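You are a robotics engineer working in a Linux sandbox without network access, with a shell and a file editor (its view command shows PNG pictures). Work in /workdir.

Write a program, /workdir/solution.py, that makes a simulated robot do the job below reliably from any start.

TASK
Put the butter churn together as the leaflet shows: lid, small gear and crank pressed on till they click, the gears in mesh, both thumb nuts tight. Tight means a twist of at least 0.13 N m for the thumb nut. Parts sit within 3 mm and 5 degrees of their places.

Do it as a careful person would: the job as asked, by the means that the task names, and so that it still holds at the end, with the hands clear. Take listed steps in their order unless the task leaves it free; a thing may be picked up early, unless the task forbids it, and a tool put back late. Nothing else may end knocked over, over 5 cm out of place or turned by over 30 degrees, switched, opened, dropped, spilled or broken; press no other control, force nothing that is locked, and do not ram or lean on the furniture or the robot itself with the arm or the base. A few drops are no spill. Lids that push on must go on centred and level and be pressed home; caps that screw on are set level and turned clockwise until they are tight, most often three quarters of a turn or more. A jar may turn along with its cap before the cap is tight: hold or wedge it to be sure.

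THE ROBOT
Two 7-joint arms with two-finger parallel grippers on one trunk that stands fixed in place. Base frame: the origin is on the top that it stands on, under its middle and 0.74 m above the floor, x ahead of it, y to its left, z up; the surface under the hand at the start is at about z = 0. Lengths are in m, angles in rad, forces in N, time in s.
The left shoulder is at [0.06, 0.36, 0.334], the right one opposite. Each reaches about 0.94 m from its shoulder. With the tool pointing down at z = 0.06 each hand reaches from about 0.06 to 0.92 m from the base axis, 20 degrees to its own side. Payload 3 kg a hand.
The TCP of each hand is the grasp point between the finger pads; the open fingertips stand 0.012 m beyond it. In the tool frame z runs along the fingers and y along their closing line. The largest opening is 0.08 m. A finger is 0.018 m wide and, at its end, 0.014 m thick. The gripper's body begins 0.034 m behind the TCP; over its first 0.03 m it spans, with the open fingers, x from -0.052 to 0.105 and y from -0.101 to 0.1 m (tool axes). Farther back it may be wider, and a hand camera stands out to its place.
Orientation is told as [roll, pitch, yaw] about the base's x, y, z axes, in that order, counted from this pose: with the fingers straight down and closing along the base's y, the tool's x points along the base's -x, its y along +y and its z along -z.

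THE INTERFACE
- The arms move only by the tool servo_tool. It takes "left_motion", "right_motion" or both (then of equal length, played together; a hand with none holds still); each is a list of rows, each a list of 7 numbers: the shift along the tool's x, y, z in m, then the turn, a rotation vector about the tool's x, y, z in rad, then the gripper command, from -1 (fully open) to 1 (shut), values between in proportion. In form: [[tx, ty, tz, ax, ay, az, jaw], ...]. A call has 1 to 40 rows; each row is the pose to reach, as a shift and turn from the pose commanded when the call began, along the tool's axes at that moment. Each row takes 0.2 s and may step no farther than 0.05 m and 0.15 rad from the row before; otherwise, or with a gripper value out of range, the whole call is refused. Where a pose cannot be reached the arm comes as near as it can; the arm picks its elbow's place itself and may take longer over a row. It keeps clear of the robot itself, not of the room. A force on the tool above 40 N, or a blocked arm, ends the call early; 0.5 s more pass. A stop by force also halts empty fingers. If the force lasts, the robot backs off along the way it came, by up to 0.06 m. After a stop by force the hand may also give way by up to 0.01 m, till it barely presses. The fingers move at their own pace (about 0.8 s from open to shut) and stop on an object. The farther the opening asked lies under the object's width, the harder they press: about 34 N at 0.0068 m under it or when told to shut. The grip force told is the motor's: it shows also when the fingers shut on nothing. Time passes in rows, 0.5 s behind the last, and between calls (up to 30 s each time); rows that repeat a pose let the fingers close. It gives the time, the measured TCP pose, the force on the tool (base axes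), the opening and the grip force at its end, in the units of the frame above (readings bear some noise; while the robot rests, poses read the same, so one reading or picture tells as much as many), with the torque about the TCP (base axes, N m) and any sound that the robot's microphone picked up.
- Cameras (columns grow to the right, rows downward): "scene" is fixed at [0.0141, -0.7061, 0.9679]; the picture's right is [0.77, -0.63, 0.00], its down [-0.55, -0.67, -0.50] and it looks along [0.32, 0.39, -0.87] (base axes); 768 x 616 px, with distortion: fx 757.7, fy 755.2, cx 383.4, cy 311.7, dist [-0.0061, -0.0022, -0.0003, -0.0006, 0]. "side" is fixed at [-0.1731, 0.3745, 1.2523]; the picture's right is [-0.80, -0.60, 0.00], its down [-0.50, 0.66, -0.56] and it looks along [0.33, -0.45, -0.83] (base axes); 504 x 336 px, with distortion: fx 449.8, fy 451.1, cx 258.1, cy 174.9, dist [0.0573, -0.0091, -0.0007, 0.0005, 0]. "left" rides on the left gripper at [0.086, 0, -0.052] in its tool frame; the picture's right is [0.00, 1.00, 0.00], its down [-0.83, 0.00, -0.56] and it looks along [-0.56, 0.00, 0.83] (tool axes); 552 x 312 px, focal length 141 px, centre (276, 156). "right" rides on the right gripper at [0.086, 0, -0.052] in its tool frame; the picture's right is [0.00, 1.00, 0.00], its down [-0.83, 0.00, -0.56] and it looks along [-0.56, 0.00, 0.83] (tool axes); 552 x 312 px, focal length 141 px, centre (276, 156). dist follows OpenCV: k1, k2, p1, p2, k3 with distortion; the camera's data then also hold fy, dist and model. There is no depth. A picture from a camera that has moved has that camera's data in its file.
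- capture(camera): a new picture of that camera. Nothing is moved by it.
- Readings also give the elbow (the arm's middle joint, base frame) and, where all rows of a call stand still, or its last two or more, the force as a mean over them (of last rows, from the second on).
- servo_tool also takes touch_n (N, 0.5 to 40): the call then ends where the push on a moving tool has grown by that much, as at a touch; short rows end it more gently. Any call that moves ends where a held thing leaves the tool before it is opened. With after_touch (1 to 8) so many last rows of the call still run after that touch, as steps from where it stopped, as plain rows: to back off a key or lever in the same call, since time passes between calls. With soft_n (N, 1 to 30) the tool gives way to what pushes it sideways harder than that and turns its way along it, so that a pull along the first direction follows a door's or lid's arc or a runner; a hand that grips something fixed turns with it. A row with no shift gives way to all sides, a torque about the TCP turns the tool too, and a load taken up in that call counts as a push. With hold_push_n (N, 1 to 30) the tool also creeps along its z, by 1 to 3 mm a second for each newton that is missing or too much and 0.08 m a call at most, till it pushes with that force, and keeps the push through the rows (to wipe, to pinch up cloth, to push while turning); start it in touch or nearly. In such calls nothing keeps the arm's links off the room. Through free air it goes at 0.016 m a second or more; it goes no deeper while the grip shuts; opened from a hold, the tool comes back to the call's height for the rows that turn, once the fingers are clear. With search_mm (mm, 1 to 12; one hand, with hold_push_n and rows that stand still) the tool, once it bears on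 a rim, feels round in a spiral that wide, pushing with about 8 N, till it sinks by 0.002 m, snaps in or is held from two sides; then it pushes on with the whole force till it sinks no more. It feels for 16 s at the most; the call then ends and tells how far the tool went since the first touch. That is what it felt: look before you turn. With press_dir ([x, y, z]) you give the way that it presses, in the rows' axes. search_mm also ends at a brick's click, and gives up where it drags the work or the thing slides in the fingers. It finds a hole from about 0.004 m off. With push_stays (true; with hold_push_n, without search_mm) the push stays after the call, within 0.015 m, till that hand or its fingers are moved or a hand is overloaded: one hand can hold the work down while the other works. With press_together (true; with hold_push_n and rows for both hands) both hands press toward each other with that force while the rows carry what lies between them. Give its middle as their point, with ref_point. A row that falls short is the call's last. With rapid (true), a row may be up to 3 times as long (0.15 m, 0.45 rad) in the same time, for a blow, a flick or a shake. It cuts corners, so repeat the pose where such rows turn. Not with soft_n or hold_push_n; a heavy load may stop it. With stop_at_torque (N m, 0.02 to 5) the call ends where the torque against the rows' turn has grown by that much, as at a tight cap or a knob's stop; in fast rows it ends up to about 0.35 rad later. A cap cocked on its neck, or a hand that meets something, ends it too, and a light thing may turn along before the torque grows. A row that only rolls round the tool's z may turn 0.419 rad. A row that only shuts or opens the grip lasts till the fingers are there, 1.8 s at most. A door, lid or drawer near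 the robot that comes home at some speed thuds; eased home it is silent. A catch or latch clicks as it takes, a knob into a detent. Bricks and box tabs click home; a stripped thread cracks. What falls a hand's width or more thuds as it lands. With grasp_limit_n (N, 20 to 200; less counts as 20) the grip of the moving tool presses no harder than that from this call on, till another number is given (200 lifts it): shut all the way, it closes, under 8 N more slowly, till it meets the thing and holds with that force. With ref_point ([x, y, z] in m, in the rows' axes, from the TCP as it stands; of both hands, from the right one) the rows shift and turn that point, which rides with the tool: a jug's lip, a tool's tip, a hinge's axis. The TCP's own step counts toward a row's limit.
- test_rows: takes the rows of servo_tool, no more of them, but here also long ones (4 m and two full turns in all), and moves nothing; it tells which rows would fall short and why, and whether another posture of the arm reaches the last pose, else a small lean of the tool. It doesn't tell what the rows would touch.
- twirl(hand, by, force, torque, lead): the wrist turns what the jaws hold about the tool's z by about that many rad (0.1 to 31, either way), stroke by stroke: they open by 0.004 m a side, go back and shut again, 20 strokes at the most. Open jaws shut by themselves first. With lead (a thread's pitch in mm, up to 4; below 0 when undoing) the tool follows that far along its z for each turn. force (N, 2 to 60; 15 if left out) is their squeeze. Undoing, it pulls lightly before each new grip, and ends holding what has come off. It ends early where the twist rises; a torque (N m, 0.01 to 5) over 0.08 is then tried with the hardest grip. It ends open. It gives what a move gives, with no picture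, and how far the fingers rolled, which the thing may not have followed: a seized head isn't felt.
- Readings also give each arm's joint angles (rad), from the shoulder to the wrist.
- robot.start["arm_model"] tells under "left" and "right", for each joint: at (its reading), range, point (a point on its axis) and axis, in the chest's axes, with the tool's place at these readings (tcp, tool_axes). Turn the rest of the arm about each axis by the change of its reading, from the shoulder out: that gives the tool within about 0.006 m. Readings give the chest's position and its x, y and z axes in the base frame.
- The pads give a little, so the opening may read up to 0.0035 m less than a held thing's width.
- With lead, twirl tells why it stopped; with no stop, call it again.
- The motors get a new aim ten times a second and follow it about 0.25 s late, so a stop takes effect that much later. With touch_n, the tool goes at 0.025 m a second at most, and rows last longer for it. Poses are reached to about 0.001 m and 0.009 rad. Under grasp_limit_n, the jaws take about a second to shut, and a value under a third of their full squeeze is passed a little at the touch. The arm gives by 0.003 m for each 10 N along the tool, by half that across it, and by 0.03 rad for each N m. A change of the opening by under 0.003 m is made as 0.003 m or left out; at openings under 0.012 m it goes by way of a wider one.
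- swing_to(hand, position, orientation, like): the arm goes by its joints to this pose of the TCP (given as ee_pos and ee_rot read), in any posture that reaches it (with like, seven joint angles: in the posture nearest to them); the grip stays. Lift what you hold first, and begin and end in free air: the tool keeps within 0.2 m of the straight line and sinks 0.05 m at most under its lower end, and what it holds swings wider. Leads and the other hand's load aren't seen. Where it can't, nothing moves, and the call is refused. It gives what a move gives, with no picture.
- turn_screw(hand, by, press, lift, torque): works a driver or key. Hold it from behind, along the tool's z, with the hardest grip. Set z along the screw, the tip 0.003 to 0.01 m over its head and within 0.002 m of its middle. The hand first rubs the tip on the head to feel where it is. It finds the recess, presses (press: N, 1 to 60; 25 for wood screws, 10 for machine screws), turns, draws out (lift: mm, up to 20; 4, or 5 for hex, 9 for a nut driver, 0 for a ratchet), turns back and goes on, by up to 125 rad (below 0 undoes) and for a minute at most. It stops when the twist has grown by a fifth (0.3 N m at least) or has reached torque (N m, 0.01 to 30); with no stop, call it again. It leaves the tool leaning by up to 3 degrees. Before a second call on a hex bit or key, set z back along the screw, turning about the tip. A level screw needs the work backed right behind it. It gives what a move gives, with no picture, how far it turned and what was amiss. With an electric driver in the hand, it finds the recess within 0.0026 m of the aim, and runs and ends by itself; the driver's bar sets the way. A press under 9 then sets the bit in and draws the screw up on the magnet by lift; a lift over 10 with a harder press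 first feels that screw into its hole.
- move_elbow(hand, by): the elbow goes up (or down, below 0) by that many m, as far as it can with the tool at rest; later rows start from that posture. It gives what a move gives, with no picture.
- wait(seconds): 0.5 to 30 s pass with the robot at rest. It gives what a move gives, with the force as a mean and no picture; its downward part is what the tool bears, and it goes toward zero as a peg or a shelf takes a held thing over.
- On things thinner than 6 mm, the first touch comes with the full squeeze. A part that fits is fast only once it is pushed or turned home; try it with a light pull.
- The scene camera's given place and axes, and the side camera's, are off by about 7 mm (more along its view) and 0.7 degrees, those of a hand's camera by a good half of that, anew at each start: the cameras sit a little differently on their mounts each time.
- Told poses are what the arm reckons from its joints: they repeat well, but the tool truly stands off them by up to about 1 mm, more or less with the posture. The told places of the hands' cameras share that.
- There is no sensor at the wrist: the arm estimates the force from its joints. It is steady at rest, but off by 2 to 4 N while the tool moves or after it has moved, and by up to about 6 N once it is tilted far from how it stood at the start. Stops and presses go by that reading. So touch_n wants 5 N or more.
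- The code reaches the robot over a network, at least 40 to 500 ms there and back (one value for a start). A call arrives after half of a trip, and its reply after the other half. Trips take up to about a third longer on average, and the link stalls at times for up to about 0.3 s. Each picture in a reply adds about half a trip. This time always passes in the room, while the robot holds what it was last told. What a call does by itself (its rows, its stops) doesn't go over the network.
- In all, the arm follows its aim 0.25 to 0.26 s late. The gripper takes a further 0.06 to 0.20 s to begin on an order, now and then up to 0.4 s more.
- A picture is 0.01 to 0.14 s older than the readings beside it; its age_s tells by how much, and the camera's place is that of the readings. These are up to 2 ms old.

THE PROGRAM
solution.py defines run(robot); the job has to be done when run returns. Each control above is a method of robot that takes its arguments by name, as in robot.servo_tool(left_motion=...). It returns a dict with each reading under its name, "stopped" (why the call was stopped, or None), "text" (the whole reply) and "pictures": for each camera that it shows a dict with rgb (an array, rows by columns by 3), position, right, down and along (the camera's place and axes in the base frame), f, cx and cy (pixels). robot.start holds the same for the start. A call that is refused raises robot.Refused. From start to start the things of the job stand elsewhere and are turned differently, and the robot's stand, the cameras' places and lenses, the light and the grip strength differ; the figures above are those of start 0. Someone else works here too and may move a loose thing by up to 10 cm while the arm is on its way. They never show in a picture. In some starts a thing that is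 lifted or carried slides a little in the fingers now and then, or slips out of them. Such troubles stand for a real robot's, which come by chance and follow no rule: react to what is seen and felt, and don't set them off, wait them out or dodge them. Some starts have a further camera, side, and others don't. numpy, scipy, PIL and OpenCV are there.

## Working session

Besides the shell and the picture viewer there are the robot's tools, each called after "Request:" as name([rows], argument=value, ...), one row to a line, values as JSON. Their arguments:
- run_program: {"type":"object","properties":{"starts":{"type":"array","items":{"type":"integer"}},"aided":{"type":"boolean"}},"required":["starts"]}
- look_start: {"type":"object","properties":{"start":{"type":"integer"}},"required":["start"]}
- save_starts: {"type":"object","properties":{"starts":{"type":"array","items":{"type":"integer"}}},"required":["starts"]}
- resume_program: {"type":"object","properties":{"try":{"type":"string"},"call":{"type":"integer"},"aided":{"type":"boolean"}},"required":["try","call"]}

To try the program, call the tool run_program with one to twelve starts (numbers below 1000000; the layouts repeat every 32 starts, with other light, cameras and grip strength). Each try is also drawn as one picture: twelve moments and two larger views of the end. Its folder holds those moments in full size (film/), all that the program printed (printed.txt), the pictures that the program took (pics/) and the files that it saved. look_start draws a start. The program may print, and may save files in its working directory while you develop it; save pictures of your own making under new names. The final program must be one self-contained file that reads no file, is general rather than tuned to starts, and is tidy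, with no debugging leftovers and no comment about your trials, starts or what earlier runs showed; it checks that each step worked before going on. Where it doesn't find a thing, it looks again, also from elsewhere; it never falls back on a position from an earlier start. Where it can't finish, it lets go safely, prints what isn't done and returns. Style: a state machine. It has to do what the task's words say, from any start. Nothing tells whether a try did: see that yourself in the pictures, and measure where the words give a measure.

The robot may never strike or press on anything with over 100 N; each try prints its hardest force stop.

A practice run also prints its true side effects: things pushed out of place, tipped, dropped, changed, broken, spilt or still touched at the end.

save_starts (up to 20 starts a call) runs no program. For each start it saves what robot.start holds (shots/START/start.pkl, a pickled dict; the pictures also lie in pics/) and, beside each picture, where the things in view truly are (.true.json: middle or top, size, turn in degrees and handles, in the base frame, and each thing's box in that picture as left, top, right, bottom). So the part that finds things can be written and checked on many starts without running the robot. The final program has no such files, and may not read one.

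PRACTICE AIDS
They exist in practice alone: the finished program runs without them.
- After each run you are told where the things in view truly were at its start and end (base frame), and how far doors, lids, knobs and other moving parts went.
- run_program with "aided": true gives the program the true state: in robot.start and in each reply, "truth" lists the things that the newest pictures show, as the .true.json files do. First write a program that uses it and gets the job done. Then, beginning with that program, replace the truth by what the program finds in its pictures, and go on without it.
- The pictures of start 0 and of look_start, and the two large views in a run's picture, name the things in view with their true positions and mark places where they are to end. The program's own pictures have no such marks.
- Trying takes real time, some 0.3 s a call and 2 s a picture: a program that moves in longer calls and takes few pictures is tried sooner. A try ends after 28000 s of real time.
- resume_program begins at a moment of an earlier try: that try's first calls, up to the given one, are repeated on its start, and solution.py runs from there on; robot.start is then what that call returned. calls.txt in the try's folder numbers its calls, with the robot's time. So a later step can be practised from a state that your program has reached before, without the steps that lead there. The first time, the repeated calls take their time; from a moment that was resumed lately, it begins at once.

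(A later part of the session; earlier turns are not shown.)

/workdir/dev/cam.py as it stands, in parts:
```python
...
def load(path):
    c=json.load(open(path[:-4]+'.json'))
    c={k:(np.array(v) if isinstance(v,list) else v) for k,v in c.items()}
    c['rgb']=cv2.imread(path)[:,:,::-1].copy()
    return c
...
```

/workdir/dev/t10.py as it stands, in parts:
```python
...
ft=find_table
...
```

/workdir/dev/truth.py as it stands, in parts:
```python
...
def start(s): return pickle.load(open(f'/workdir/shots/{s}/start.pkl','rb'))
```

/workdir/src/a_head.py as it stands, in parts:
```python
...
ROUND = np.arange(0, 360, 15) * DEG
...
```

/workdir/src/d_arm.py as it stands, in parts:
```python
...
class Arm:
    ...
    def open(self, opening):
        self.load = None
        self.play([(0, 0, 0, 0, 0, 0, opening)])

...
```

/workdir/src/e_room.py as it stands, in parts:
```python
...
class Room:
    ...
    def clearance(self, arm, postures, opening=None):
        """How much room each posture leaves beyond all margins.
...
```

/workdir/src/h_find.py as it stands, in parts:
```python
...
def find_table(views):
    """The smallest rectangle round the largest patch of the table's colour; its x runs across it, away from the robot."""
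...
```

```bash
cd /workdir && cat src/g_see.py src/h_find.py; cat dev/load.py dev/aid.py dev/runlog.py dev/logger.py dev/sv1.py dev/t10.py
```

```text
# ---------------------------------------------------------------- pictures

# Bounds on warmth, greenness and lightness.
COLOURS = {"table": [(-1, 0.16), (-0.05, 0.05), (-0.7, 1)]}
COLOUR_BLUR = (0.1, 0.03, 0.2)


class View:
    """A picture and the pose of its camera: x to the right, y down, z along its view."""

    def __init__(self, picture, room, arm=None):
        self.rgb, self.arm = picture["rgb"], arm
        self.bodies = room.fixtures + [each.body(each.posture, each.gap) for each in room.arms]
        self.size = np.array(self.rgb.shape[1::-1])
        self.focal = np.array([picture["f"], picture.get("fy", picture["f"])])
        self.centre = np.array([picture["cx"], picture["cy"]])
        self.warp = picture.get("dist", (0.0, 0.0))[:2]
        self.told = shift(*picture["position"])
        self.told[:3, :3] = np.array([picture["right"], picture["down"], picture["along"]]).T
        if arm:
            self.tool, self.gap = arm.pose, arm.gap
            self.bodies += [Thing(arm.load.kind, arm.pose @ arm.hold)] if arm.load else []

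    @property
    def pose(self):
        """A hand's camera sits a little off its told place; the arm knows by how much."""
        return self.tool @ self.arm.mount @ inverse(self.tool) @ self.told if self.arm else self.told

    def project(self, points):
        """Pixels; those of points far outside the picture lie outside it too."""
        local = apply(inverse(self.pose), points)
        flat = local[..., :2] / np.maximum(local[..., 2:], 1e-4)
        square = np.minimum((flat ** 2).sum(-1, keepdims=True), 1.0)
        return self.centre + self.focal * flat * (1 + square * (self.warp[0] + square * self.warp[1]))

    def shows(self, pixels, border=2):
        return np.all((pixels > border) & (pixels < self.size - border), -1)

    def sample(self, image, pixels):
        """Values of an image that covers the picture, at any scale; zero outside it."""
        places = np.clip(pixels * image.shape[1] / self.size[0] - 0.5, -9, 9000).astype(np.float32)
        return cv2.remap(image, places, None, cv2.INTER_LINEAR)

    def covered(self, things):
        """A small image that is one where the things show, or nearly."""
        pixels = grid(*(np.arange(1.5, side, 3) for side in self.size[::-1]))[:, ::-1]
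        rays = unit(np.c_[(pixels - self.centre) / self.focal, np.ones(len(pixels))] @ self.pose[:3, :3].T)
        hit = np.any([np.isfinite(thing.kind.hit(thing.pose, self.pose[:3, 3], rays)) for thing in things], 0)
        return cv2.dilate(hit.reshape(round(self.size[1] / 3), -1).astype(np.float32), np.ones((3, 3)))

    @cached_property
    def free(self):
        """A small image that is one where the robot does not show."""
        return 1 - self.covered(self.bodies)

    def colour(self, name):
        """An image of how well each pixel keeps within that colour's bounds."""
        low, high = np.array(COLOURS[name], np.float32).T
        within = np.minimum(self.tones - low, high - self.tones) / np.float32(COLOUR_BLUR)
        return np.clip(0.5 + within.min(2), 0, 1)

    @cached_property
    def slopes(self):
        """The products xx, xy and yy of the colours' gradients, at twice the picture's size."""
        mixed = cv2.transform(self.rgb.astype(np.float32), np.array([[0.3, 0.45, 0.25], [0.8, 0, -0.8], [-0.6, 1.2, -0.6]]))
        large = cv2.GaussianBlur(cv2.resize(mixed, None, fx=2, fy=2, interpolation=cv2.INTER_CUBIC), (0, 0), 0.9)
        x, y = (cv2.Sobel(large, cv2.CV_32F, *order, scale=0.25) for order in ((1, 0), (0, 1)))
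        return np.dstack([(x * x).sum(2), (x * y).sum(2), (y * y).sum(2)])

    @cached_property
    def tones(self):
        """Warmth, greenness and lightness, as logarithms and counted from the table's, which is the coldest colour."""
        red, green, blue = np.log(cv2.GaussianBlur(self.rgb.astype(np.float32), (0, 0), 0.6) + 8).transpose(2, 0, 1)
        tones = np.dstack([red - blue, green - (red + blue) / 2, (red + green + blue) / 3])
        free = cv2.resize(self.free, tuple(self.size)) > 0.9
        lit = tones[free & (tones[..., 2] > np.log(60)) & (self.rgb.max(2) < 250)]
        return tones - np.median(lit[lit[:, 0] < np.percentile(lit[:, 0], 8) + 0.12], 0)


# ---------------------------------------------------------------- fitting a model's edges to pictures

class Edges:
    """Points on a model's edges, each with its direction, in a view. The model may move about a pivot."""

    def __init__(self, view, lines, pivot, weight=1.0):
        pixels = view.project(lines[:, :3])
        lines, pixels = lines[view.shows(pixels)], pixels[view.shows(pixels)]
        self.view, self.pivot = view, pivot
        self.points = apply(inverse(pivot), lines[:, :3])
        along = view.project(lines[:, :3] + MM * lines[:, 3:]) - pixels
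        self.normals = unit(along)[:, ::-1] * (1, -1)
        self.weights = weight * np.minimum(length(along), 1)

    def pixels(self, moves):
        turns = Rotation.from_rotvec(moves[:, 3:]).as_matrix()
        return self.view.project(apply(self.pivot, self.points @ turns.transpose(0, 2, 1) + moves[:, None, :3]))

    def sharpness(self, moves):
        """For each move and point, by how much the picture changes more across the edge than along it."""
        xx, xy, yy = self.view.sample(self.view.slopes, self.pixels(moves)).transpose(2, 0, 1)
        x, y = self.normals.T
        across = np.maximum(xx * x * x + 2 * xy * x * y + yy * y * y, 0)
        return np.log1p(np.sqrt(across) / 5) - 0.6 * np.log1p(np.sqrt(np.maximum(xx + yy - across, 0)) / 5)


def align(sights, spans):
    """The move about the pivot, of at most the spans (shifts, then turns), that puts the edges where the pictures have them.

    The search runs along axes scaled to shift the edges by a pixel: over a whole grid first, then ever finer.
    Also gives the share of the edges that the pictures bear out.
    """
    sights = [edges for edges in sights if len(edges.points)]
    if sum(edges.weights.sum() for edges in sights) < 8:
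        return np.eye(4), 0.0
    weights = unit(np.concatenate([edges.weights for edges in sights]) ** 0.5) ** 2
    basis = np.diag(spans)[np.array(spans) > 0]
    rates = np.hstack([((edges.pixels(0.01 * basis) - edges.pixels(0 * basis)) * edges.normals).sum(2) for edges in sights])
    squares, axes = np.linalg.eigh(1e4 * rates * weights @ rates.T)
    reaches = np.sqrt(squares + 0.2)

    def sharpness(trials):
        return np.hstack([edges.sharpness(trials @ basis) for edges in sights])

    def best_of(trials):
        trials = trials[np.abs(trials).max(1) <= 1]
        scores = np.concatenate([sharpness(part) @ weights for part in np.array_split(trials, len(trials) // 500 + 1)])
        return trials[np.argmax(scores - 0.06 * (trials ** 2).sum(1))]

    step = max(0.7, 2 * (np.prod(reaches[reaches > 1]) / 6000) ** (1 / max((reaches > 1).sum(), 1)))
    best = best_of(grid(*[np.arange(-(1.3 * reach // step), 1.3 * reach // step + 1) for reach in reaches]) * step / reaches @ axes.T)
    around = np.vstack([np.zeros(len(basis)), np.eye(len(basis)), -np.eye(len(basis))]) / reaches @ axes.T
    for step in np.repeat([0.6, 0.3, 0.15, 0.07, 0.03], 1 + len(basis)):
        best = best_of(best + step * around)
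    move = best @ basis
    return shift(*move[:3]) @ turn(*move[3:]), (sharpness(best[None])[0] > 0.4) @ weights


def outline(view, thing, others=()):
    """Points and directions along those edges of a thing that neither it, nor the hand, nor the others hide."""
    eye = view.pose[:3, 3]
    step = max(length(thing.pose[:3, 3] - eye) / 90, thing.kind.bounds.high.max() / 100)
    lines = np.vstack([row for solid in thing.kind.solids for row in solid.outline(apply(inverse(thing.pose), eye), step)])
    lines = np.c_[apply(thing.pose, lines[:, :3]), lines[:, 3:] @ thing.pose[:3, :3].T]
    rays = lines[:, :3] - eye
    hand = Thing(Shape(Balls(hand_spheres(view.gap) + (0, 0, 0, 1.5 * MM))), view.tool)
    depths = [other.kind.hit(other.pose, eye, unit(rays), opaque=True) for other in (thing, hand, *others)]
    return lines[np.min(depths, 0) > length(rays) - 2 * MM]


def finger_edges(view):
    """The edges of the pads, the fingers and the palm that the hand's own camera sees."""
    corners = [[(9.6, 1, 11.8), (9.6, 9.1, 11.8), (9.6, 9.1, -2.2), (-9.6, 9.1, -2.2), (-9.6, 1, -2.2)],
               [(9.8, 14.3, 11.5), (9.8, 14.3, -4)], [(9.8, 15.9, -4), (11.1, 25.3, -20.2), (11.1, 25.2, -30)]]
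    finger = np.vstack([_line(a, b, 0.8)[1:-1] for chain in corners for a, b in zip(chain, chain[1:])])
    finger = finger * (MM, MM, MM, 1, 1, 1) + (0, view.gap / 2, 0, 0, 0, 0)
    palm = _line(MM * np.array([20, -85, -33.5]), MM * np.array([20, 85, -33.5]), 6 * MM)
    lines = np.vstack([finger, finger * (1, -1, 1, 1, -1, 1), palm])
    return np.c_[apply(view.tool, lines[:, :3]), lines[:, 3:] @ view.tool[:3, :3].T]


# ---------------------------------------------------------------- finding things

def cells_of(table, pitch):
    """Points all over the table, as rows and columns."""
    xs, ys = (np.arange(-half, half, pitch) for half in table.kind.bounds.high[:2])
    return apply(table.pose, grid(xs, ys, [0.0])).reshape(len(xs), len(ys), 3)


def find_table(views):
    """The smallest rectangle round the largest patch of the table's colour; its x runs across it, away from the robot."""
    cells = cells_of(Thing(Shape(Block((-1300, 1300), (-1300, 1300), (0, 0))), np.eye(4)), 0.01)
    votes = 0
    for view in views:
        pixels = view.project(cells)
        steep = length(cells - view.pose[:3, 3]) < 4 * view.pose[2, 3]
        votes += steep * view.sample(view.free, pixels) * (view.sample(view.colour("table"), pixels) - 0.3)
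    _, labels, stats, _ = cv2.connectedComponentsWithStats(cv2.morphologyEx(np.uint8(votes > 0.2), cv2.MORPH_OPEN, np.ones((5, 5))))
    if len(stats) < 2:
        raise Trouble("the table was not found")
    middle, sides, angle = cv2.minAreaRect(np.float32(cells[labels == 1 + stats[1:, 4].argmax(), :2]))
    yaw = wrap(2 * (angle + 90 * (sides[0] > sides[1])) * DEG) / 2
    depth, width = np.sort(sides) / 2 / MM
    return Thing(Shape(Block((-depth, depth), (-width, width), (-30, 0))), shift(*middle) @ turn(z=yaw))


class Eyes:
    """Takes the pictures and keeps the room's picture of things up to date."""

    def __init__(self, robot, room):
        self.robot, self.room = robot, room
        arms = {arm.name: arm for arm in room.arms}
        self.first = [View(picture, room, arms.get(name)) for name, picture in robot.start["pictures"].items()]
        self.views = []

    def look(self, arm):
        return View(self.robot.capture(camera=arm.name)["pictures"][arm.name], self.room, arm)

    def tour(self, arm, enough):
        """Takes the arm's camera from one best next place to another, while there is enough left to see."""
        room = self.room
        cells = cells_of(room.table, 0.025).reshape(1, -1, 3)
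        wanted = (length(cells[0] - arm.chain.foot[:3, 3]) < 0.85) & (cells[0, :, 1] * np.sign(arm.chain.foot[1, 3]) > -0.1)

        def worth(view, points, free):
            return view.sample(free, view.project(points)) * np.clip(0.2 / ((points - view.pose[:3, 3]) ** 2).sum(-1) - 0.3, 0, 1)

        postures = arm.chain.all_round((0.34, 0.48, 0.62), [0.32], ROUND[::4])
        postures = postures[(arm.chain.tool(postures)[:, 0, 3] > 0.15) & (room.clearance(arm, postures, 0.08) > 0.03)]
        model = next(view for view in self.first if view.arm is arm)
        gains = 1 - np.exp(-worth(model, np.array([apply(model.tool @ inverse(pose), cells[0]) for pose in arm.chain.tool(postures)]),
                                  1 - model.covered([Thing(Shape(Balls(hand_spheres(0.08))), model.tool)])))
        while True:
            seen = sum(worth(view, cells, view.free * (1 - view.covered(room.things + room.fixtures)))[0] for view in self.views)
            news = gains @ (wanted * np.exp(-seen)) * 0.025 ** 2
            if not len(news) or news.max() < enough:
                return
            best = np.argmax(news / (4 + np.abs(postures - arm.posture).max(1)))
            gains[length(postures - postures[best]) < 0.8] = 0
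            room.travel(arm, postures[best])
            self.views.append(self.look(arm))
            room.table = find_table(self.first + self.views)
import os,sys,glob,time,pickle; sys.path.insert(0,'/workdir/dev')
for f in sorted(glob.glob('/workdir/src/[a-h]_*.py')): exec(compile(open(f).read(),f,'exec'))
exec(open('/workdir/dev/aid.py').read())
from truth import truth,start
from cam import proj
np.set_printoptions(precision=3,suppress=True,linewidth=200)
class Fake:
    def __init__(s,k): s.start=start(k)
def sheet(tiles,n,name='/workdir/dev/m.png'):
    tiles=list(tiles)+[0*tiles[0]]*(-len(tiles)%n)
    cv2.imwrite(name,np.vstack([np.hstack(tiles[i:i+n]) for i in range(0,len(tiles),n)]))
exec(open('/workdir/dev/runlog.py').read())
NAMES={'small gear':SMALL_GEAR,'thumb nut':NUT,'black sleeve':SLEEVE,'large gear':LARGE_GEAR,'gear bridge':BRIDGE,'butter churn crank':CRANK,'butter churn lid':LID,'maple paddle':PADDLE,'butter churn jar':JAR,'butter churn leaflet':LEAFLET}
BOX={JAR:(0,0,62.5),PADDLE:(0,0,74),LID:(0,0,34),SMALL_GEAR:(0,0,8),LARGE_GEAR:(0,0,28.5),SLEEVE:(0,0,16),BRIDGE:(0,20.5,4.5),NUT:(0,0,6.5),CRANK:(29.5,0,19.5)}
def true_thing(t):
    k=NAMES[t['name']]; c=t['centre']; R=turn(z=t['yaw']*DEG)
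    if k is LEAFLET: return Thing(k,shift(c[0],c[1])@R@k.rests[0],0.012)
    p=shift(*c)@R@turn(x=t['tilt']*DEG if t['tilt']>20 else 0)@shift(*-np.array(BOX[k])*MM)
    if t['tilt']<=20 and p[2,3]<0.002: p[2,3]=0
    return Thing(k,p)
def readlog(path):
    out=[]
    with open(path+'/log.pkl','rb') as f:
        while True:
            try: e=pickle.load(f)
            except Exception: return out
            if e[1]!='note':
                for p in e[3].get('pictures',{}).values(): p['rgb']=cv2.imdecode(p['rgb'],1)
            out.append(e)
class Replay:
    """Views of a logged run, with the truth."""
    def __init__(s,path,limit=None):
        s.log=readlog(path); s.start=s.log[0][3]; s.arms=[Arm(s,n) for n in ('left','right')]; s.room=Room(s.arms); s.eyes=Eyes(s,s.room); s.views=[]; s.T={}
        s.see(s.start)
        for n,name,kw,r in s.log[1:]:
            if name=='note': continue
            if name=='capture':
                a=s.arms[kw['camera']=='right']; v=View(r['pictures'][a.name],s.room,a); v.n=n; v.truth=r.get('truth'); s.views.append(v)
                if limit and len(s.views)>=limit: break
                if not limit: s.see(r)
            elif 'left_ee_pos' in r:
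                for a in s.arms: a.note(r)
    def see(s,r):
        for t in r.get('truth') or []: s.T[(t['name'],tuple(t['centre']))]=t
class End(BaseException): pass
class Tape:
    """A robot that answers from a log."""
    class Refused(Exception): pass
    def __init__(s,path): s.log=[e for e in readlog(path) if e[1]!='note']; s.start=s.log[0][3]; s.k=0
    def __getattr__(s,name):
        def call(**kw):
            s.k+=1
            if s.k>=len(s.log) or s.log[s.k][1]!=name: s.last=(name,kw); raise End
            return s.log[s.k][3]
        return call
class Ghost:
    """A robot that moves at once and always shows its first pictures."""
    class Refused(Exception): pass
    def __init__(s,k):
        s.start=start(k); s.r=dict(s.start); s.r['stopped']=None; s.A={n:Arm(s,n) for n in ('left','right')}; s.time=0; s.shots=[]
    def put(s,n,q):
        T=s.A[n].chain.tool(q)[0]; s.time+=0.7+np.abs(q-s.r[n+'_joint angles']).max()/0.7; s.r=dict(s.r)
        s.r[n+'_joint angles']=list(q); s.r[n+'_ee_pos']=T[:3,3]; s.r[n+'_ee_rot']=Rotation.from_matrix((T@DOWN)[:3,:3]).as_euler('xyz'); return s.r
    def swing_to(s,hand,like,**k): return s.put(hand,np.array(like))
    def servo_tool(s,**k):
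        n='left' if 'left_motion' in k else 'right'; row=k[n+'_motion'][-1]; q=np.array(s.r[n+'_joint angles']); c=s.A[n].chain
        return s.put(n,c.solve((c.tool(q)[0]@shift(*row[:3])@turn(*row[3:6]))[None],q)[0][0])
    def capture(s,camera):
        a=s.A[camera]; p=dict(s.start['pictures'][camera]); M=a.chain.tool(s.r[camera+'_joint angles'])[0]@inverse(a.pose)
        p['position']=apply(M,p['position'])
        for k in ('right','down','along'): p[k]=M[:3,:3]@p[k]
        s.shots.append((camera[0],(M@a.pose)[:2,3].round(2).tolist(),round(heading(M@a.pose@DOWN)/DEG)))
        return {'pictures':{camera:p}}


# ---- development only
import pickle as _pk, time as _tm, traceback as _tb
class _Log:
    def __init__(s, robot):
        s.r = robot; s.start = robot.start; s.Refused = robot.Refused; s.n = 0; s.t = 0; s.truth = robot.start.get("truth")
        s.f = open("log.pkl", "wb"); s.put("start", {}, robot.start)
    def put(s, name, kw, r):
        r = dict(r); s.t = r.get("t", s.t); s.truth = r.get("truth") or s.truth
        r["pictures"] = {k: {**p, "rgb": cv2.imencode(".png", p["rgb"])[1]} for k, p in r.get("pictures", {}).items()}
        _pk.dump((s.n, name, kw, r), s.f); s.f.flush()
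    def note(s, *what):
        _pk.dump((s.n, "note", {}, what), s.f); s.f.flush()
    def __getattr__(s, name):
        def call(**kw):
            r = getattr(s.r, name)(**kw); s.n += 1; s.put(name, kw, r); return r
        return call
_run = run
def run(robot):
    global LOG
    LOG = _Log(robot); t0 = _tm.time(); c0 = _tm.process_time()
    try: _run(LOG)
    except Exception: print(_tb.format_exc()[-900:])
    print(f"[calls {LOG.n} sim {LOG.t:.0f} real {_tm.time()-t0:.0f} cpu {_tm.process_time()-c0:.0f}]")


def run(robot):
    arms = [Arm(robot, n) for n in ("left", "right")]
    room = Room(arms); eyes = Eyes(robot, room)
    room.table = find_table(eyes.first)
    for a in arms:
        if a.pose[2, 3] < 0.33: a.move(shift(z=0.34 - a.pose[2, 3]) @ a.pose)
        a.parked = a.posture
    for a in arms[::-1]: room.park(a, room.table.pose[:3, 3])
    for a in arms[::-1]:
        eyes.tour(a, 0.02); print(a.name, len(eyes.views), end=" ")
exec(open('/workdir/dev/load.py').read()); exec(open('dev/sv1.py').read().replace('0.02','0.04'))
ft=find_table
for s in map(int,sys.argv[1:]):
    rb=Ghost(s); find_table=lambda views:ft(views[:len(rb.start['pictures'])]); t0=time.time(); run(rb); print(s,round(rb.time),round(time.time()-t0),rb.shots)
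```

```bash
cd /workdir && cat dev/plantest.py dev/pt.sh dev/truth.py dev/lay2.py dev/t7.py dev/t8.py; ls; ls runs | tr '\n' ' '; ls shots | tr '\n' ' '; ls shots/7 shots/7/pics; cat shots/7/pics/*scene.true.json | head -c 2500
```

```text
import os,sys,glob,time,pickle; sys.path.insert(0,'/workdir/dev')
for f in ['a_head','b_shapes','c_kin','d_arm','e_room','f_plan']: exec(compile(open(f'/workdir/src/{f}.py').read(),f,'exec'))
exec(open('/workdir/dev/aid.py').read())
from truth import truth,start
class Fake:
    def __init__(s,k): s.start=start(k)
loose=lambda room,kind:[t for t in room.things if t.kind is kind]
def table_of(s):
    lf=[t for t in truth(s) if 'leaflet' in t['name']][0]
    return pickle.load(open('/workdir/dev/tables.pkl','rb'))[s]
def go(room,arm,q,state):
    other=room.arms[1-room.arms.index(arm)]
    n=0
    if np.abs(other.posture-other.parked).max()>1e-6:
        n+=len(room.route(other,other.parked)); other.posture=other.parked
    try: r=room.route(arm,q)
    except Trouble: print('noroute',arm.name,why(room,arm,arm.posture,arm.gap),why(room,arm,q,arm.gap),arm.posture.round(2),q.round(2)); raise
    arm.posture=q; return len(r)
def why(room,arm,q,opening):
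    c,r=arm.chain.spheres(q,hand_spheres(opening)); c=c[0]; other=room.arms[1-room.arms.index(arm)]; out=[]
    for k,(n,o) in enumerate(room.walls()): d=o-c@n-r; out.append((d.min(),f'wall{k}',d.argmin()))
    d=c[:,2]-r; out.append((d.min(),'floor',d.argmin()))
    for th,name in [(t,t.kind.name) for t in room.things]+list(zip(room.fixtures,('mast','pedL','pedR')))+[(other.body(other.parked,0.08),'other')]:
        d=th.kind.distance(th.pose,c)-r-th.margin
        if th.pose is arm.chain.foot: d[:13]=9
        out.append((d.min(),name,d.argmin()))
    return [(round(a*1e3,1),b,int(c)) for a,b,c in sorted(out)[:3]]
def diagnose(room,kind):
  for th in loose(room,kind):
    th.margin=0.0005
    for arm in room.arms:
      for grip in kind.grips:
        R=[]
        for yaw in grasp_yaws(th,grip):
            for lean in np.arange(-30,61,15)*DEG:
                T=grasp_pose(th,grip,yaw,lean)[None]; q,ok=arm.chain.solve(T,arm.chain.guess(T,0))
                if ok[0]: w=why(room,arm,q,grip.width*MM+SPARE); R.append((min(w[0][0],1),round(yaw/DEG),round(lean/DEG),round(float(arm.chain.slack(q)[0]),2),w))
        R.sort(key=lambda r:-r[0]+abs(r[2])*1e-3); print(kind.name,th.pose[:3,3].round(3),arm.name,len(R))
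        for r in R[:3]: print('   ',str(r[1:]).replace('np.float64',''))
def diagfit(room,P,step):
    th=Thing(step.kind,np.eye(4)); print('churn',room.churn.pose[:3,3].round(3))
    for arm in room.arms:
      for grip in step.kind.grips:
        if not grip.fits: continue
        R=[]
        for yaw in grasp_yaws(th,grip)[::12 if grip.across is None else 1]:
          for seat,_ in P.seats(step):
            for sw in (0,0.5,-0.5):
              W=[]
              for rise in (0,(step.entry-step.seat[2])*MM+LOOK_RISE):
                T=(shift(z=rise)@seat@grasp_pose(th,grip,yaw,0))[None]; q,ok=arm.chain.solve(T,arm.chain.guess(T,sw))
                W.append((why(room,arm,q,grip.width*MM+SPARE)[0] if ok[0] else (-999,'ik',0),round(float(arm.chain.slack(q)[0]),2)))
              R.append((min(W[0][0][0],W[1][0][0]),round(heading(T[0]@DOWN)/DEG),sw,W))
        R.sort(key=lambda r:-r[0]); print('fit',arm.name)
        for r in R[:4]: print('   ',str(r[1:]).replace('np.float64',''))
for s in map(int,sys.argv[1:]):
    t0=time.time(); rb=Fake(s); arms=[Arm(rb,n) for n in ('left','right')]; room=Room(arms); P=Planner(room)
    (cx,cy,yaw,hx,hy)=table_of(s)
    room.table=Thing(Shape(Block((-hx/MM,hx/MM),(-hy/MM,hy/MM),(-30,0))),shift(cx,cy)@turn(z=yaw))
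    room.floor=0
    room.things=[true_thing(t) for t in truth(s)]
    for a in arms[::-1]:
        T=a.pose.copy(); T[2,3]=max(T[2,3],0.36); a.parked=a.posture=a.chain.solve(T[None],a.posture)[0][0]
    jar=loose(room,JAR)[0]
    for a in arms[::-1]:
        room.park(a,jar.pose[:3,3])
        try: room.route(a,a.parked)
        except Trouble: print(s,'no parking',a.name,why(room,a,a.posture,0.08),a.parked)
        if os.environ.get('WHY'): print(a.name,'parks',a.parked.round(2))
        a.posture=a.parked
    room.churn=jar; jar.margin=0.002
    out=f'{s}: park {[a.chain.tool(a.parked)[0,:3,3].round(2).tolist() for a in arms]} '
    try:
        for step in STEPS:
            for k in range(6):
                pick=P.choose(step,loose(room,step.kind)); arm=pick.lane.arm; th=pick.thing; direct=pick.direct
                arm.gap=pick.grip.width*MM+SPARE
                try: n1=go(room,arm,pick.lane.posture,0)
                except Trouble: room.barred.append(pick.lane); out+='X '; continue
                room.things.remove(th); arm.load=th; arm.hold=pick.hold; arm.grip=pick.grip
                lane=(P.fitting if direct else P.staging)(arm,step,pick.grip,arm.hold); n2=go(room,arm,lane.posture,0); th.pose=lane.pose@arm.hold
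                if direct:
                    if step.kind is LID: jar.pose=shift(*jar.pose[:3,3])@turn(z=heading(th.pose))
                    jar.kind=churn_after([x is step for x in STEPS].index(True)+1)
                else: th.pose=shift(*th.pose[:2,3])@turn(z=heading(th.pose)); room.things.append(th)
                arm.load=None; ln=lambda T:f'{np.degrees(np.arctan2(T[2,0],-T[2,2])):.0f}'
                out+=f"{step.kind.name[:3]}{arm.name[0].upper()}"+('' if direct else f"~({ln(pick.lane.pose)},{ln(lane.pose)})")+(f'[{lane.sweep:.1f}]' if lane.sweep else '')+(f'<{n1},{n2}>' if n1+n2>3 else '')+(f'!{room.leeway*1e3:.0f}' if room.leeway else '')+' '
                if direct: break
            else: out+='LOOP '; break
    except Trouble as e:
        out+=f'FAIL {e}'
        if os.environ.get('WHY'): diagnose(room,step.kind) if os.environ['WHY']=='1' else diagfit(room,P,step)
    print(out,f'{time.time()-t0:.0f}s',flush=True)
export OMP_NUM_THREADS=1; cd /workdir
python dev/plantest.py $(seq 0 15) > /tmp/a.txt 2>&1 & python dev/plantest.py $(seq 16 31) > /tmp/b.txt 2>&1; wait; cat /tmp/a.txt /tmp/b.txt | sed 's/park.*\]\] //; s/np.float64//g'
import json,glob,pickle,numpy as np
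def truth(s):
    T={}
    for f in sorted(glob.glob(f'/workdir/shots/{s}/pics/*.true.json')):
        for t in json.load(open(f))['things']:
            T[(t['name'],tuple(t['centre']))]=t
    return [T[k] for k in sorted(T)]
def start(s): return pickle.load(open(f'/workdir/shots/{s}/start.pkl','rb'))
exec(open('/workdir/dev/load.py').read())
T=pickle.load(open('dev/tables.pkl','rb')); tiles=[]
COL={JAR:(200,200,0),PADDLE:(0,160,220),LID:(160,160,160),SMALL_GEAR:(0,200,255),LARGE_GEAR:(0,0,255),SLEEVE:(0,0,0),BRIDGE:(0,140,0),NUT:(0,120,180),CRANK:(255,0,255),LEAFLET:(200,150,150)}
def px(p): return (int(230-p[1]*220),int(250-p[0]*220))
for s in map(int,sys.argv[1:]):
    im=np.full((380,460,3),255,np.uint8); cx,cy,yaw,hx,hy=T[s]; P=shift(cx,cy)@turn(z=yaw)
    cv2.polylines(im,[np.array([px(apply(P,(a*hx,b*hy,0))) for a,b in ((1,1),(1,-1),(-1,-1),(-1,1))])],True,(255,100,0))
    cv2.polylines(im,[np.array([px(apply(P,(a*(hx+.02),b*(hy+.15),0))) for a,b in ((-1,1),(1,1),(1,-1),(-1,-1))])],False,(0,0,0))
    for p,r in (((0,0),.05),((.06,.36),.08),((.06,-.36),.08)): cv2.circle(im,px(p),int(r*220),(0,0,0),1)
    for t in truth(s):
        th=true_thing(t)
        for sp in th.kind.spheres(): cv2.circle(im,px(apply(th.pose,sp[:3])),max(2,int(sp[3]*180)),COL[th.kind],-1)
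    cv2.putText(im,str(s),(5,20),0,0.7,(0,0,0),2); tiles.append(im)
sheet(tiles,3)
exec(open('/workdir/dev/load.py').read())
g,X=pickle.load(open('dev/fing.pkl','rb')); R=[]
CAM=np.array([0.086,0,-0.052])
for k,(s,n) in enumerate([(s,n) for s in range(1,32) for n in ('right','left')]):
    rb=Fake(s); a=Arm(rb,n); v=View(rb.start['pictures'][n],a); t0=time.time()
    for spans in ([0.011]*3+[0]*3,[0.002]*3+[0.02]*3):
        d,q=align([Edges(v,finger_edges(v),v.tool)],spans); a.mount=inverse(d)@a.mount
    x=X[4+k]; M=shift(*(CAM+x[:3]))@turn(*(shift()[:3,:3]@np.zeros(3)))
    mine=np.r_[apply(a.mount,CAM)-CAM,rotvec(a.mount)]
    al=unit(np.array([-0.086,0,0.127])); CR=np.array([[0,1,0],np.cross(al,[0,1,0]),al]).T
    old=shift(*(CAM+x[:3]))@turn(*(CR@x[3:]))@shift(*-CAM)
    e=inverse(old)@a.mount; R.append(np.r_[e[:3,3]*1e3,rotvec(e)/DEG,q,time.time()-t0])
R=np.array(R); print(R.mean(0),R.std(0)); print(R[np.argsort(-length(R[:,:3]))[:6]])
exec(open('/workdir/dev/load.py').read())
T=pickle.load(open('dev/tables.pkl','rb'))
class Sim(Fake):
    pass
for s in map(int,sys.argv[1:]):
    t0=time.time(); rb=Fake(s); arms=[Arm(rb,n) for n in ('left','right')]; room=Room(arms); eyes=Eyes(rb,room); t=find_table(eyes.first); room.table=t
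    print(s,np.r_[t.pose[:2,3],heading(t.pose),t.kind.bounds.high[:2]]-T[s],round(time.time()-t0,1))
dev
pics
runs
shots
solution.py
src
start0
003_start0 004_start0 005_start0 005_start32 006_start0 006_start32 007_start28 008_start28 009_start28 010_start28 011_start28 012_start28 013_start28 014_start28 015_start12 015_start19 015_start28 015_start5 016_start28 017_start12 017_start19 017_start28 017_start5 018_start33 018_start38 018_start39 018_start44 0 1 10 11 12 13 14 15 16 17 18 19 2 20 21 22 23 24 25 26 27 28 29 3 30 31 4 5 6 7 8 9 shots/7:
pics
start.pkl

shots/7/pics:
000_left.json
000_left.png
000_left.true.json
000_right.json
000_right.png
000_right.true.json
000_scene.json
000_scene.png
000_scene.true.json
000_side.json
000_side.png
000_side.true.json
{"time_s": 0.0, "things": [{"name": "butter churn jar", "centre": [0.261, -0.306, 0.063], "size": [0.116, 0.116, 0.125], "yaw": 150.0, "tilt": 0, "foot_top_z": [0.0, 0.125], "box": [352, 258, 428, 358]}, {"name": "maple paddle", "centre": [0.286, -0.081, 0.074], "size": [0.103, 0.103, 0.148], "yaw": -132.0, "tilt": 0, "foot_top_z": [0.0, 0.148], "box": [270, 390, 340, 463]}, {"name": "large gear", "centre": [0.145, -0.239, 0.029], "size": [0.051, 0.051, 0.057], "yaw": -115.0, "tilt": 0, "foot_top_z": [0.0, 0.057], "box": [419, 371, 451, 404]}, {"name": "gear bridge", "centre": [0.463, -0.36, 0.005], "size": [0.108, 0.063, 0.009], "yaw": -51.0, "tilt": 0, "foot_top_z": [0.0, 0.009], "box": [288, 233, 328, 284]}, {"name": "black sleeve", "centre": [0.151, 0.017, 0.016], "size": [0.016, 0.015, 0.032], "yaw": -144.0, "tilt": 0, "foot_top_z": [0.0, 0.032], "box": [346, 522, 359, 540]}, {"name": "black sleeve", "centre": [0.182, -0.016, 0.016], "size": [0.016, 0.015, 0.032], "yaw": 170.0, "tilt": 0, "foot_top_z": [0.0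, 0.032], "box": [338, 491, 351, 508]}, {"name": "butter churn lid", "centre": [0.427, -0.158, 0.034], "size": [0.122, 0.122, 0.068], "yaw": 46.0, "tilt": 0, "foot_top_z": [0.0, 0.068], "box": [222, 321, 297, 387]}, {"name": "small gear", "centre": [0.314, 0.14, 0.008], "size": [0.027, 0.027, 0.016], "yaw": -90.0, "tilt": 0, "foot_top_z": [0.0, 0.016], "box": [196, 545, 217, 567]}, {"name": "thumb nut", "centre": [0.313, -0.43, 0.007], "size": [0.025, 0.025, 0.013], "yaw": 47.0, "tilt": 0, "foot_top_z": [0.0, 0.013], "box": [390, 255, 404, 269]}, {"name": "thumb nut", "centre": [0.383, -0.448, 0.007], "size": [0.025, 0.025, 0.013], "yaw": 92.0, "tilt": 0, "foot_top_z": [0.0, 0.013], "box": [361, 234, 374, 248]}, {"name": "butter churn crank", "centre": [0.665, -0.377, 0.012], "size": [0.078, 0.022, 0.039], "yaw": 87.0, "tilt": 81, "foot_top_z": [-0.004, 0.028], "box": [200, 197, 241, 230]}, {"name": "butter churn leaflet", "centre": [0.561, -0.01, 0.133], "size": [0.42, 0.193, 0.265], "yaw": -44.0, "tilt": 0, "foot_top_z": [0.0, 0.265], "box": [19, 232, 221, 518]}]}
```

View /workdir/start0/pics/000_scene.png

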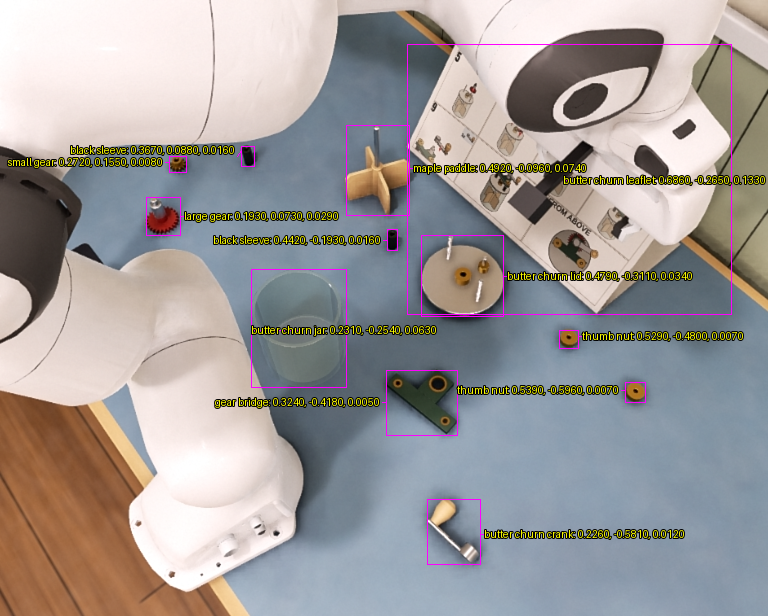

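```bash
cd /workdir && export OMP_NUM_THREADS=1 && python dev/t8.py $(seq 0 31) && python dev/lay2.py 1 7 13 21 30 12 && python -c "
import pickle,numpy as np
T=pickle.load(open('dev/tables.pkl','rb'))
for k in (0,1,3,7,13,21,30): print(k,np.round(T[k],3))"
```

```text
0 [ 0.005 -0.01   0.    -0.025 -0.   ] 1.0
1 [ 0.     0.     0.    -0.007  0.   ] 0.8
2 [0. 0. 0. 0. 0.] 0.9
3 [-0.003  0.002  0.    -0.007 -0.004] 0.9
4 [ 0.003  0.001 -0.004 -0.006 -0.001] 0.8
5 [-0.005  0.     0.    -0.005  0.   ] 0.9
6 [-0.035 -0.015  0.     0.025  0.015] 0.8
7 [ 0.045 -0.05   0.    -0.004 -0.074] 0.8
8 [0. 0. 0. 0. 0.] 0.9
9 [0. 0. 0. 0. 0.] 0.8
10 [ 0.02  0.    0.   -0.02  0.  ] 0.9
11 [-0.001  0.004 -0.019 -0.012 -0.003] 0.8
12 [ 0.     0.005  0.     0.    -0.005] 0.8
13 [ 0.03  -0.026 -0.    -0.003 -0.042] 0.9
14 [-0.    -0.005  0.    -0.    -0.005] 0.8
15 [-0.01  0.    0.   -0.01  0.  ] 0.8
16 [-0. -0.  0. -0. -0.] 0.8
17 [ 0.006  0.004 -0.021 -0.026  0.002] 0.8
18 [ 0.002 -0.009  0.011 -0.005 -0.01 ] 0.9
19 [ 0.005  0.     0.    -0.005  0.   ] 0.8
20 [ 0.005 -0.005  0.     0.    -0.007] 0.8
21 [ 0.037 -0.047  0.    -0.007 -0.06 ] 0.8
22 [-0.003 -0.002  0.    -0.004  0.   ] 0.9
23 [-0.     0.005 -0.    -0.    -0.005] 0.8
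24 [-0.001  0.002 -0.01  -0.012 -0.002] 0.7
25 [-0.005  0.     0.    -0.005  0.   ] 0.6
26 [ 0.001 -0.    -0.002 -0.002 -0.   ] 0.7
27 [-0.005 -0.01   0.02  -0.007 -0.003] 0.8
28 [ 0.    -0.    -0.001 -0.001 -0.   ] 0.7
29 [ 0.002 -0.002  0.    -0.007 -0.004] 0.6
30 [ 0.03  -0.035 -0.001 -0.004 -0.046] 0.6
31 [-0.     0.005  0.    -0.    -0.005] 0.7
0 [ 0.385 -0.245  0.     0.415  0.675]
1 [ 0.318 -0.133  0.785  0.407  0.651]
3 [ 0.325 -0.135  0.785  0.424  0.686]
7 [ 0.41  -0.22   0.785  0.41   0.636]
13 [ 0.386 -0.207  0.777  0.408  0.663]
21 [ 0.325 -0.12   0.785  0.421  0.682]
30 [ 0.39  -0.207  0.778  0.412  0.663]
```

View /workdir/dev/m.png

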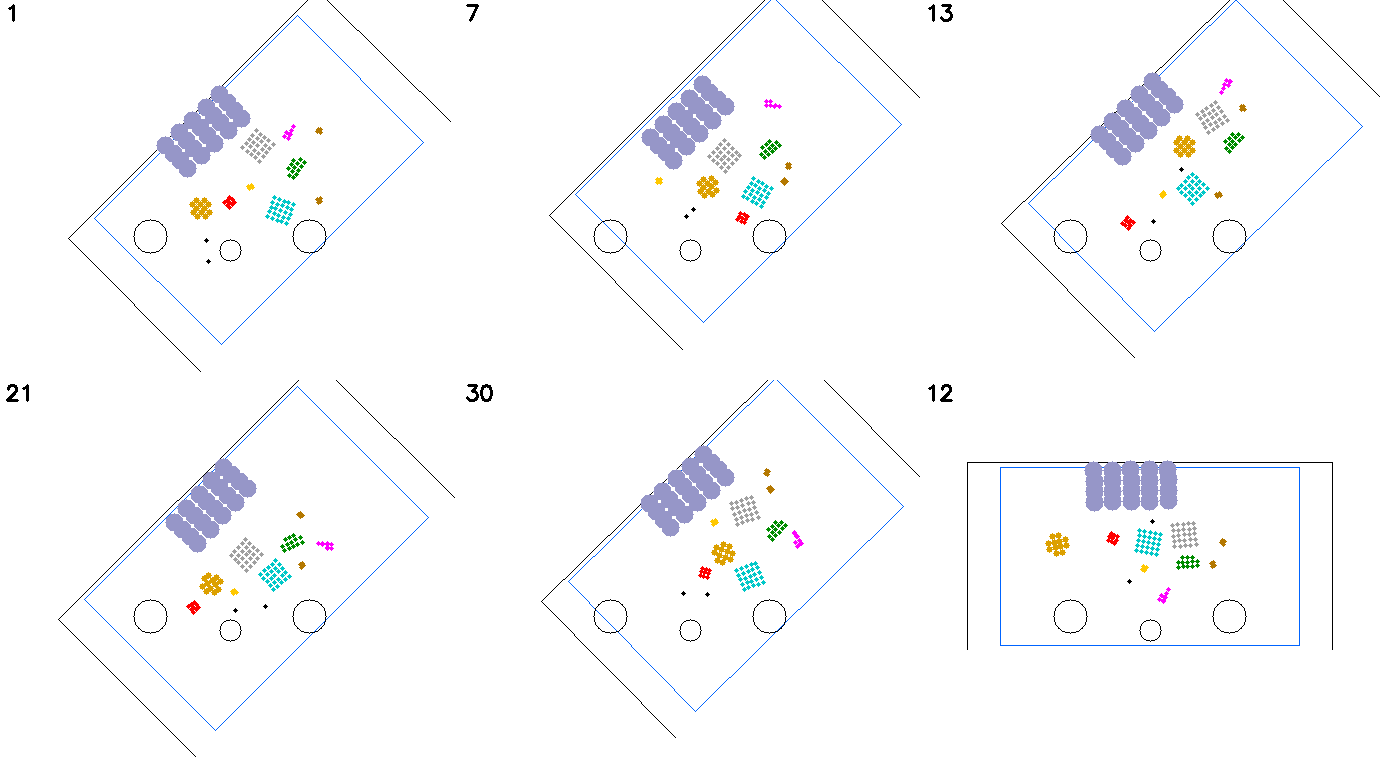

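```bash
cd /workdir && export OMP_NUM_THREADS=1 && python - <<'E'
import re
s=open('src/h_find.py').read()
s=s.replace('''def find_table(views):
    """The smallest rectangle round the largest patch of the table's colour; its x runs across it, away from the robot."""''','''def find_table(views, arms):
    """The smallest rectangle round the arms' feet and the largest patch of the table's colour; its x runs across it."""''')
s=s.replace('''    middle, sides, angle = cv2.minAreaRect(np.float32(cells[labels == 1 + stats[1:, 4].argmax(), :2]))
''','''    feet = [arm.chain.foot[:2, 3] + 0.07 * np.c_[np.cos(ROUND), np.sin(ROUND)] for arm in arms]
    middle, sides, angle = cv2.minAreaRect(np.float32(np.vstack([cells[labels == 1 + stats[1:, 4].argmax(), :2], *feet])))
''')
s=s.replace("room.table = find_table(self.first + self.views)","room.table = find_table(self.first + self.views, room.arms)")
s=s.replace("(room.clearance(arm, postures, 0.08) > 0.03)]","(room.clearance(arm, postures, 0.08) > 0.02)]\n        if not len(postures):\n            return")
s=s.replace("if not len(news) or news.max() < enough:","if news.max() < enough:")
open('src/h_find.py','w').write(s)
s=open('dev/sv1.py').read().replace("find_table(eyes.first)","find_table(eyes.first, arms)").replace("0.02","0.04"); open('dev/sv1.py','w').write(s)
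s=open('dev/t10.py').read().replace("lambda views:ft(views[:len(rb.start['pictures'])])","lambda views,arms:ft(views[:len(rb.start['pictures'])],arms)"); open('dev/t10.py','w').write(s)
s=open('dev/t8.py').read().replace("find_table(eyes.first)","find_table(eyes.first,arms)"); open('dev/t8.py','w').write(s)
E
python dev/t8.py 1 3 6 7 13 21 30 & python dev/t10.py 1 7 13 30 12; wait
```

```text
1 [-0.005 -0.005  0.    -0.     0.   ] 1.0
3 [-0.003  0.002  0.    -0.007 -0.004] 0.8
6 [-0.035 -0.015  0.     0.025  0.015] 0.9
7 [-0.039  0.028  0.009 -0.003  0.042] 0.9
13 [-0.015  0.014 -0.     0.     0.018] 0.8
21 [ 0.023 -0.04   0.006 -0.006 -0.042] 0.9
30 [-0.017  0.013  0.001 -0.003  0.021] 0.8
right 6 left 10 1 35 5 [('r', [0.4, -0.36], 0), ('r', [0.39, -0.27], 75), ('r', [0.35, -0.53], 90), ('r', [0.23, -0.07], -120), ('r', [0.68, -0.36], 180), ('r', [0.23, -0.07], 180), ('l', [0.35, 0.19], 30), ('l', [0.23, 0.07], -120), ('l', [0.23, 0.07], 180), ('l', [0.23, 0.07], 120)]
right 7 left 8 7 27 3 [('r', [0.4, -0.36], 0), ('r', [0.4, -0.36], 60), ('r', [0.48, -0.6], 30), ('r', [0.23, -0.07], 120), ('r', [0.23, -0.07], 180), ('r', [0.68, -0.36], 180), ('r', [0.23, -0.07], -120), ('l', [0.48, 0.12], 30)]
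right 7 left 8 13 30 3 [('r', [0.39, -0.45], 45), ('r', [0.52, -0.24], 75), ('r', [0.3, -0.12], 105), ('r', [0.48, -0.6], 90), ('r', [0.23, -0.07], -120), ('r', [0.66, -0.52], 165), ('r', [0.23, -0.07], 180), ('l', [0.48, 0.12], 30)]
right 7 left 8 30 29 3 [('r', [0.39, -0.45], 45), ('r', [0.52, -0.24], 75), ('r', [0.3, -0.12], 105), ('r', [0.48, -0.6], 90), ('r', [0.23, -0.07], -120), ('r', [0.66, -0.52], 165), ('r', [0.23, -0.07], -180), ('l', [0.48, 0.12], 30)]
right 5 left 9 12 31 3 [('r', [0.39, -0.27], 15), ('r', [0.4, -0.36], 60), ('r', [0.35, -0.53], 90), ('r', [0.35, -0.19], 150), ('r', [0.23, -0.07], -120), ('l', [0.4, 0.36], 60), ('l', [0.35, 0.53], -90), ('l', [0.4, 0.36], -60), ('l', [0.35, 0.19], -150)]
```

```bash
cd /workdir && cat src/[a-h]_*.py dev/sv1.py dev/logger.py > solution.py && python -c "import ast;ast.parse(open('solution.py').read())"
```

```text
(no output)
```

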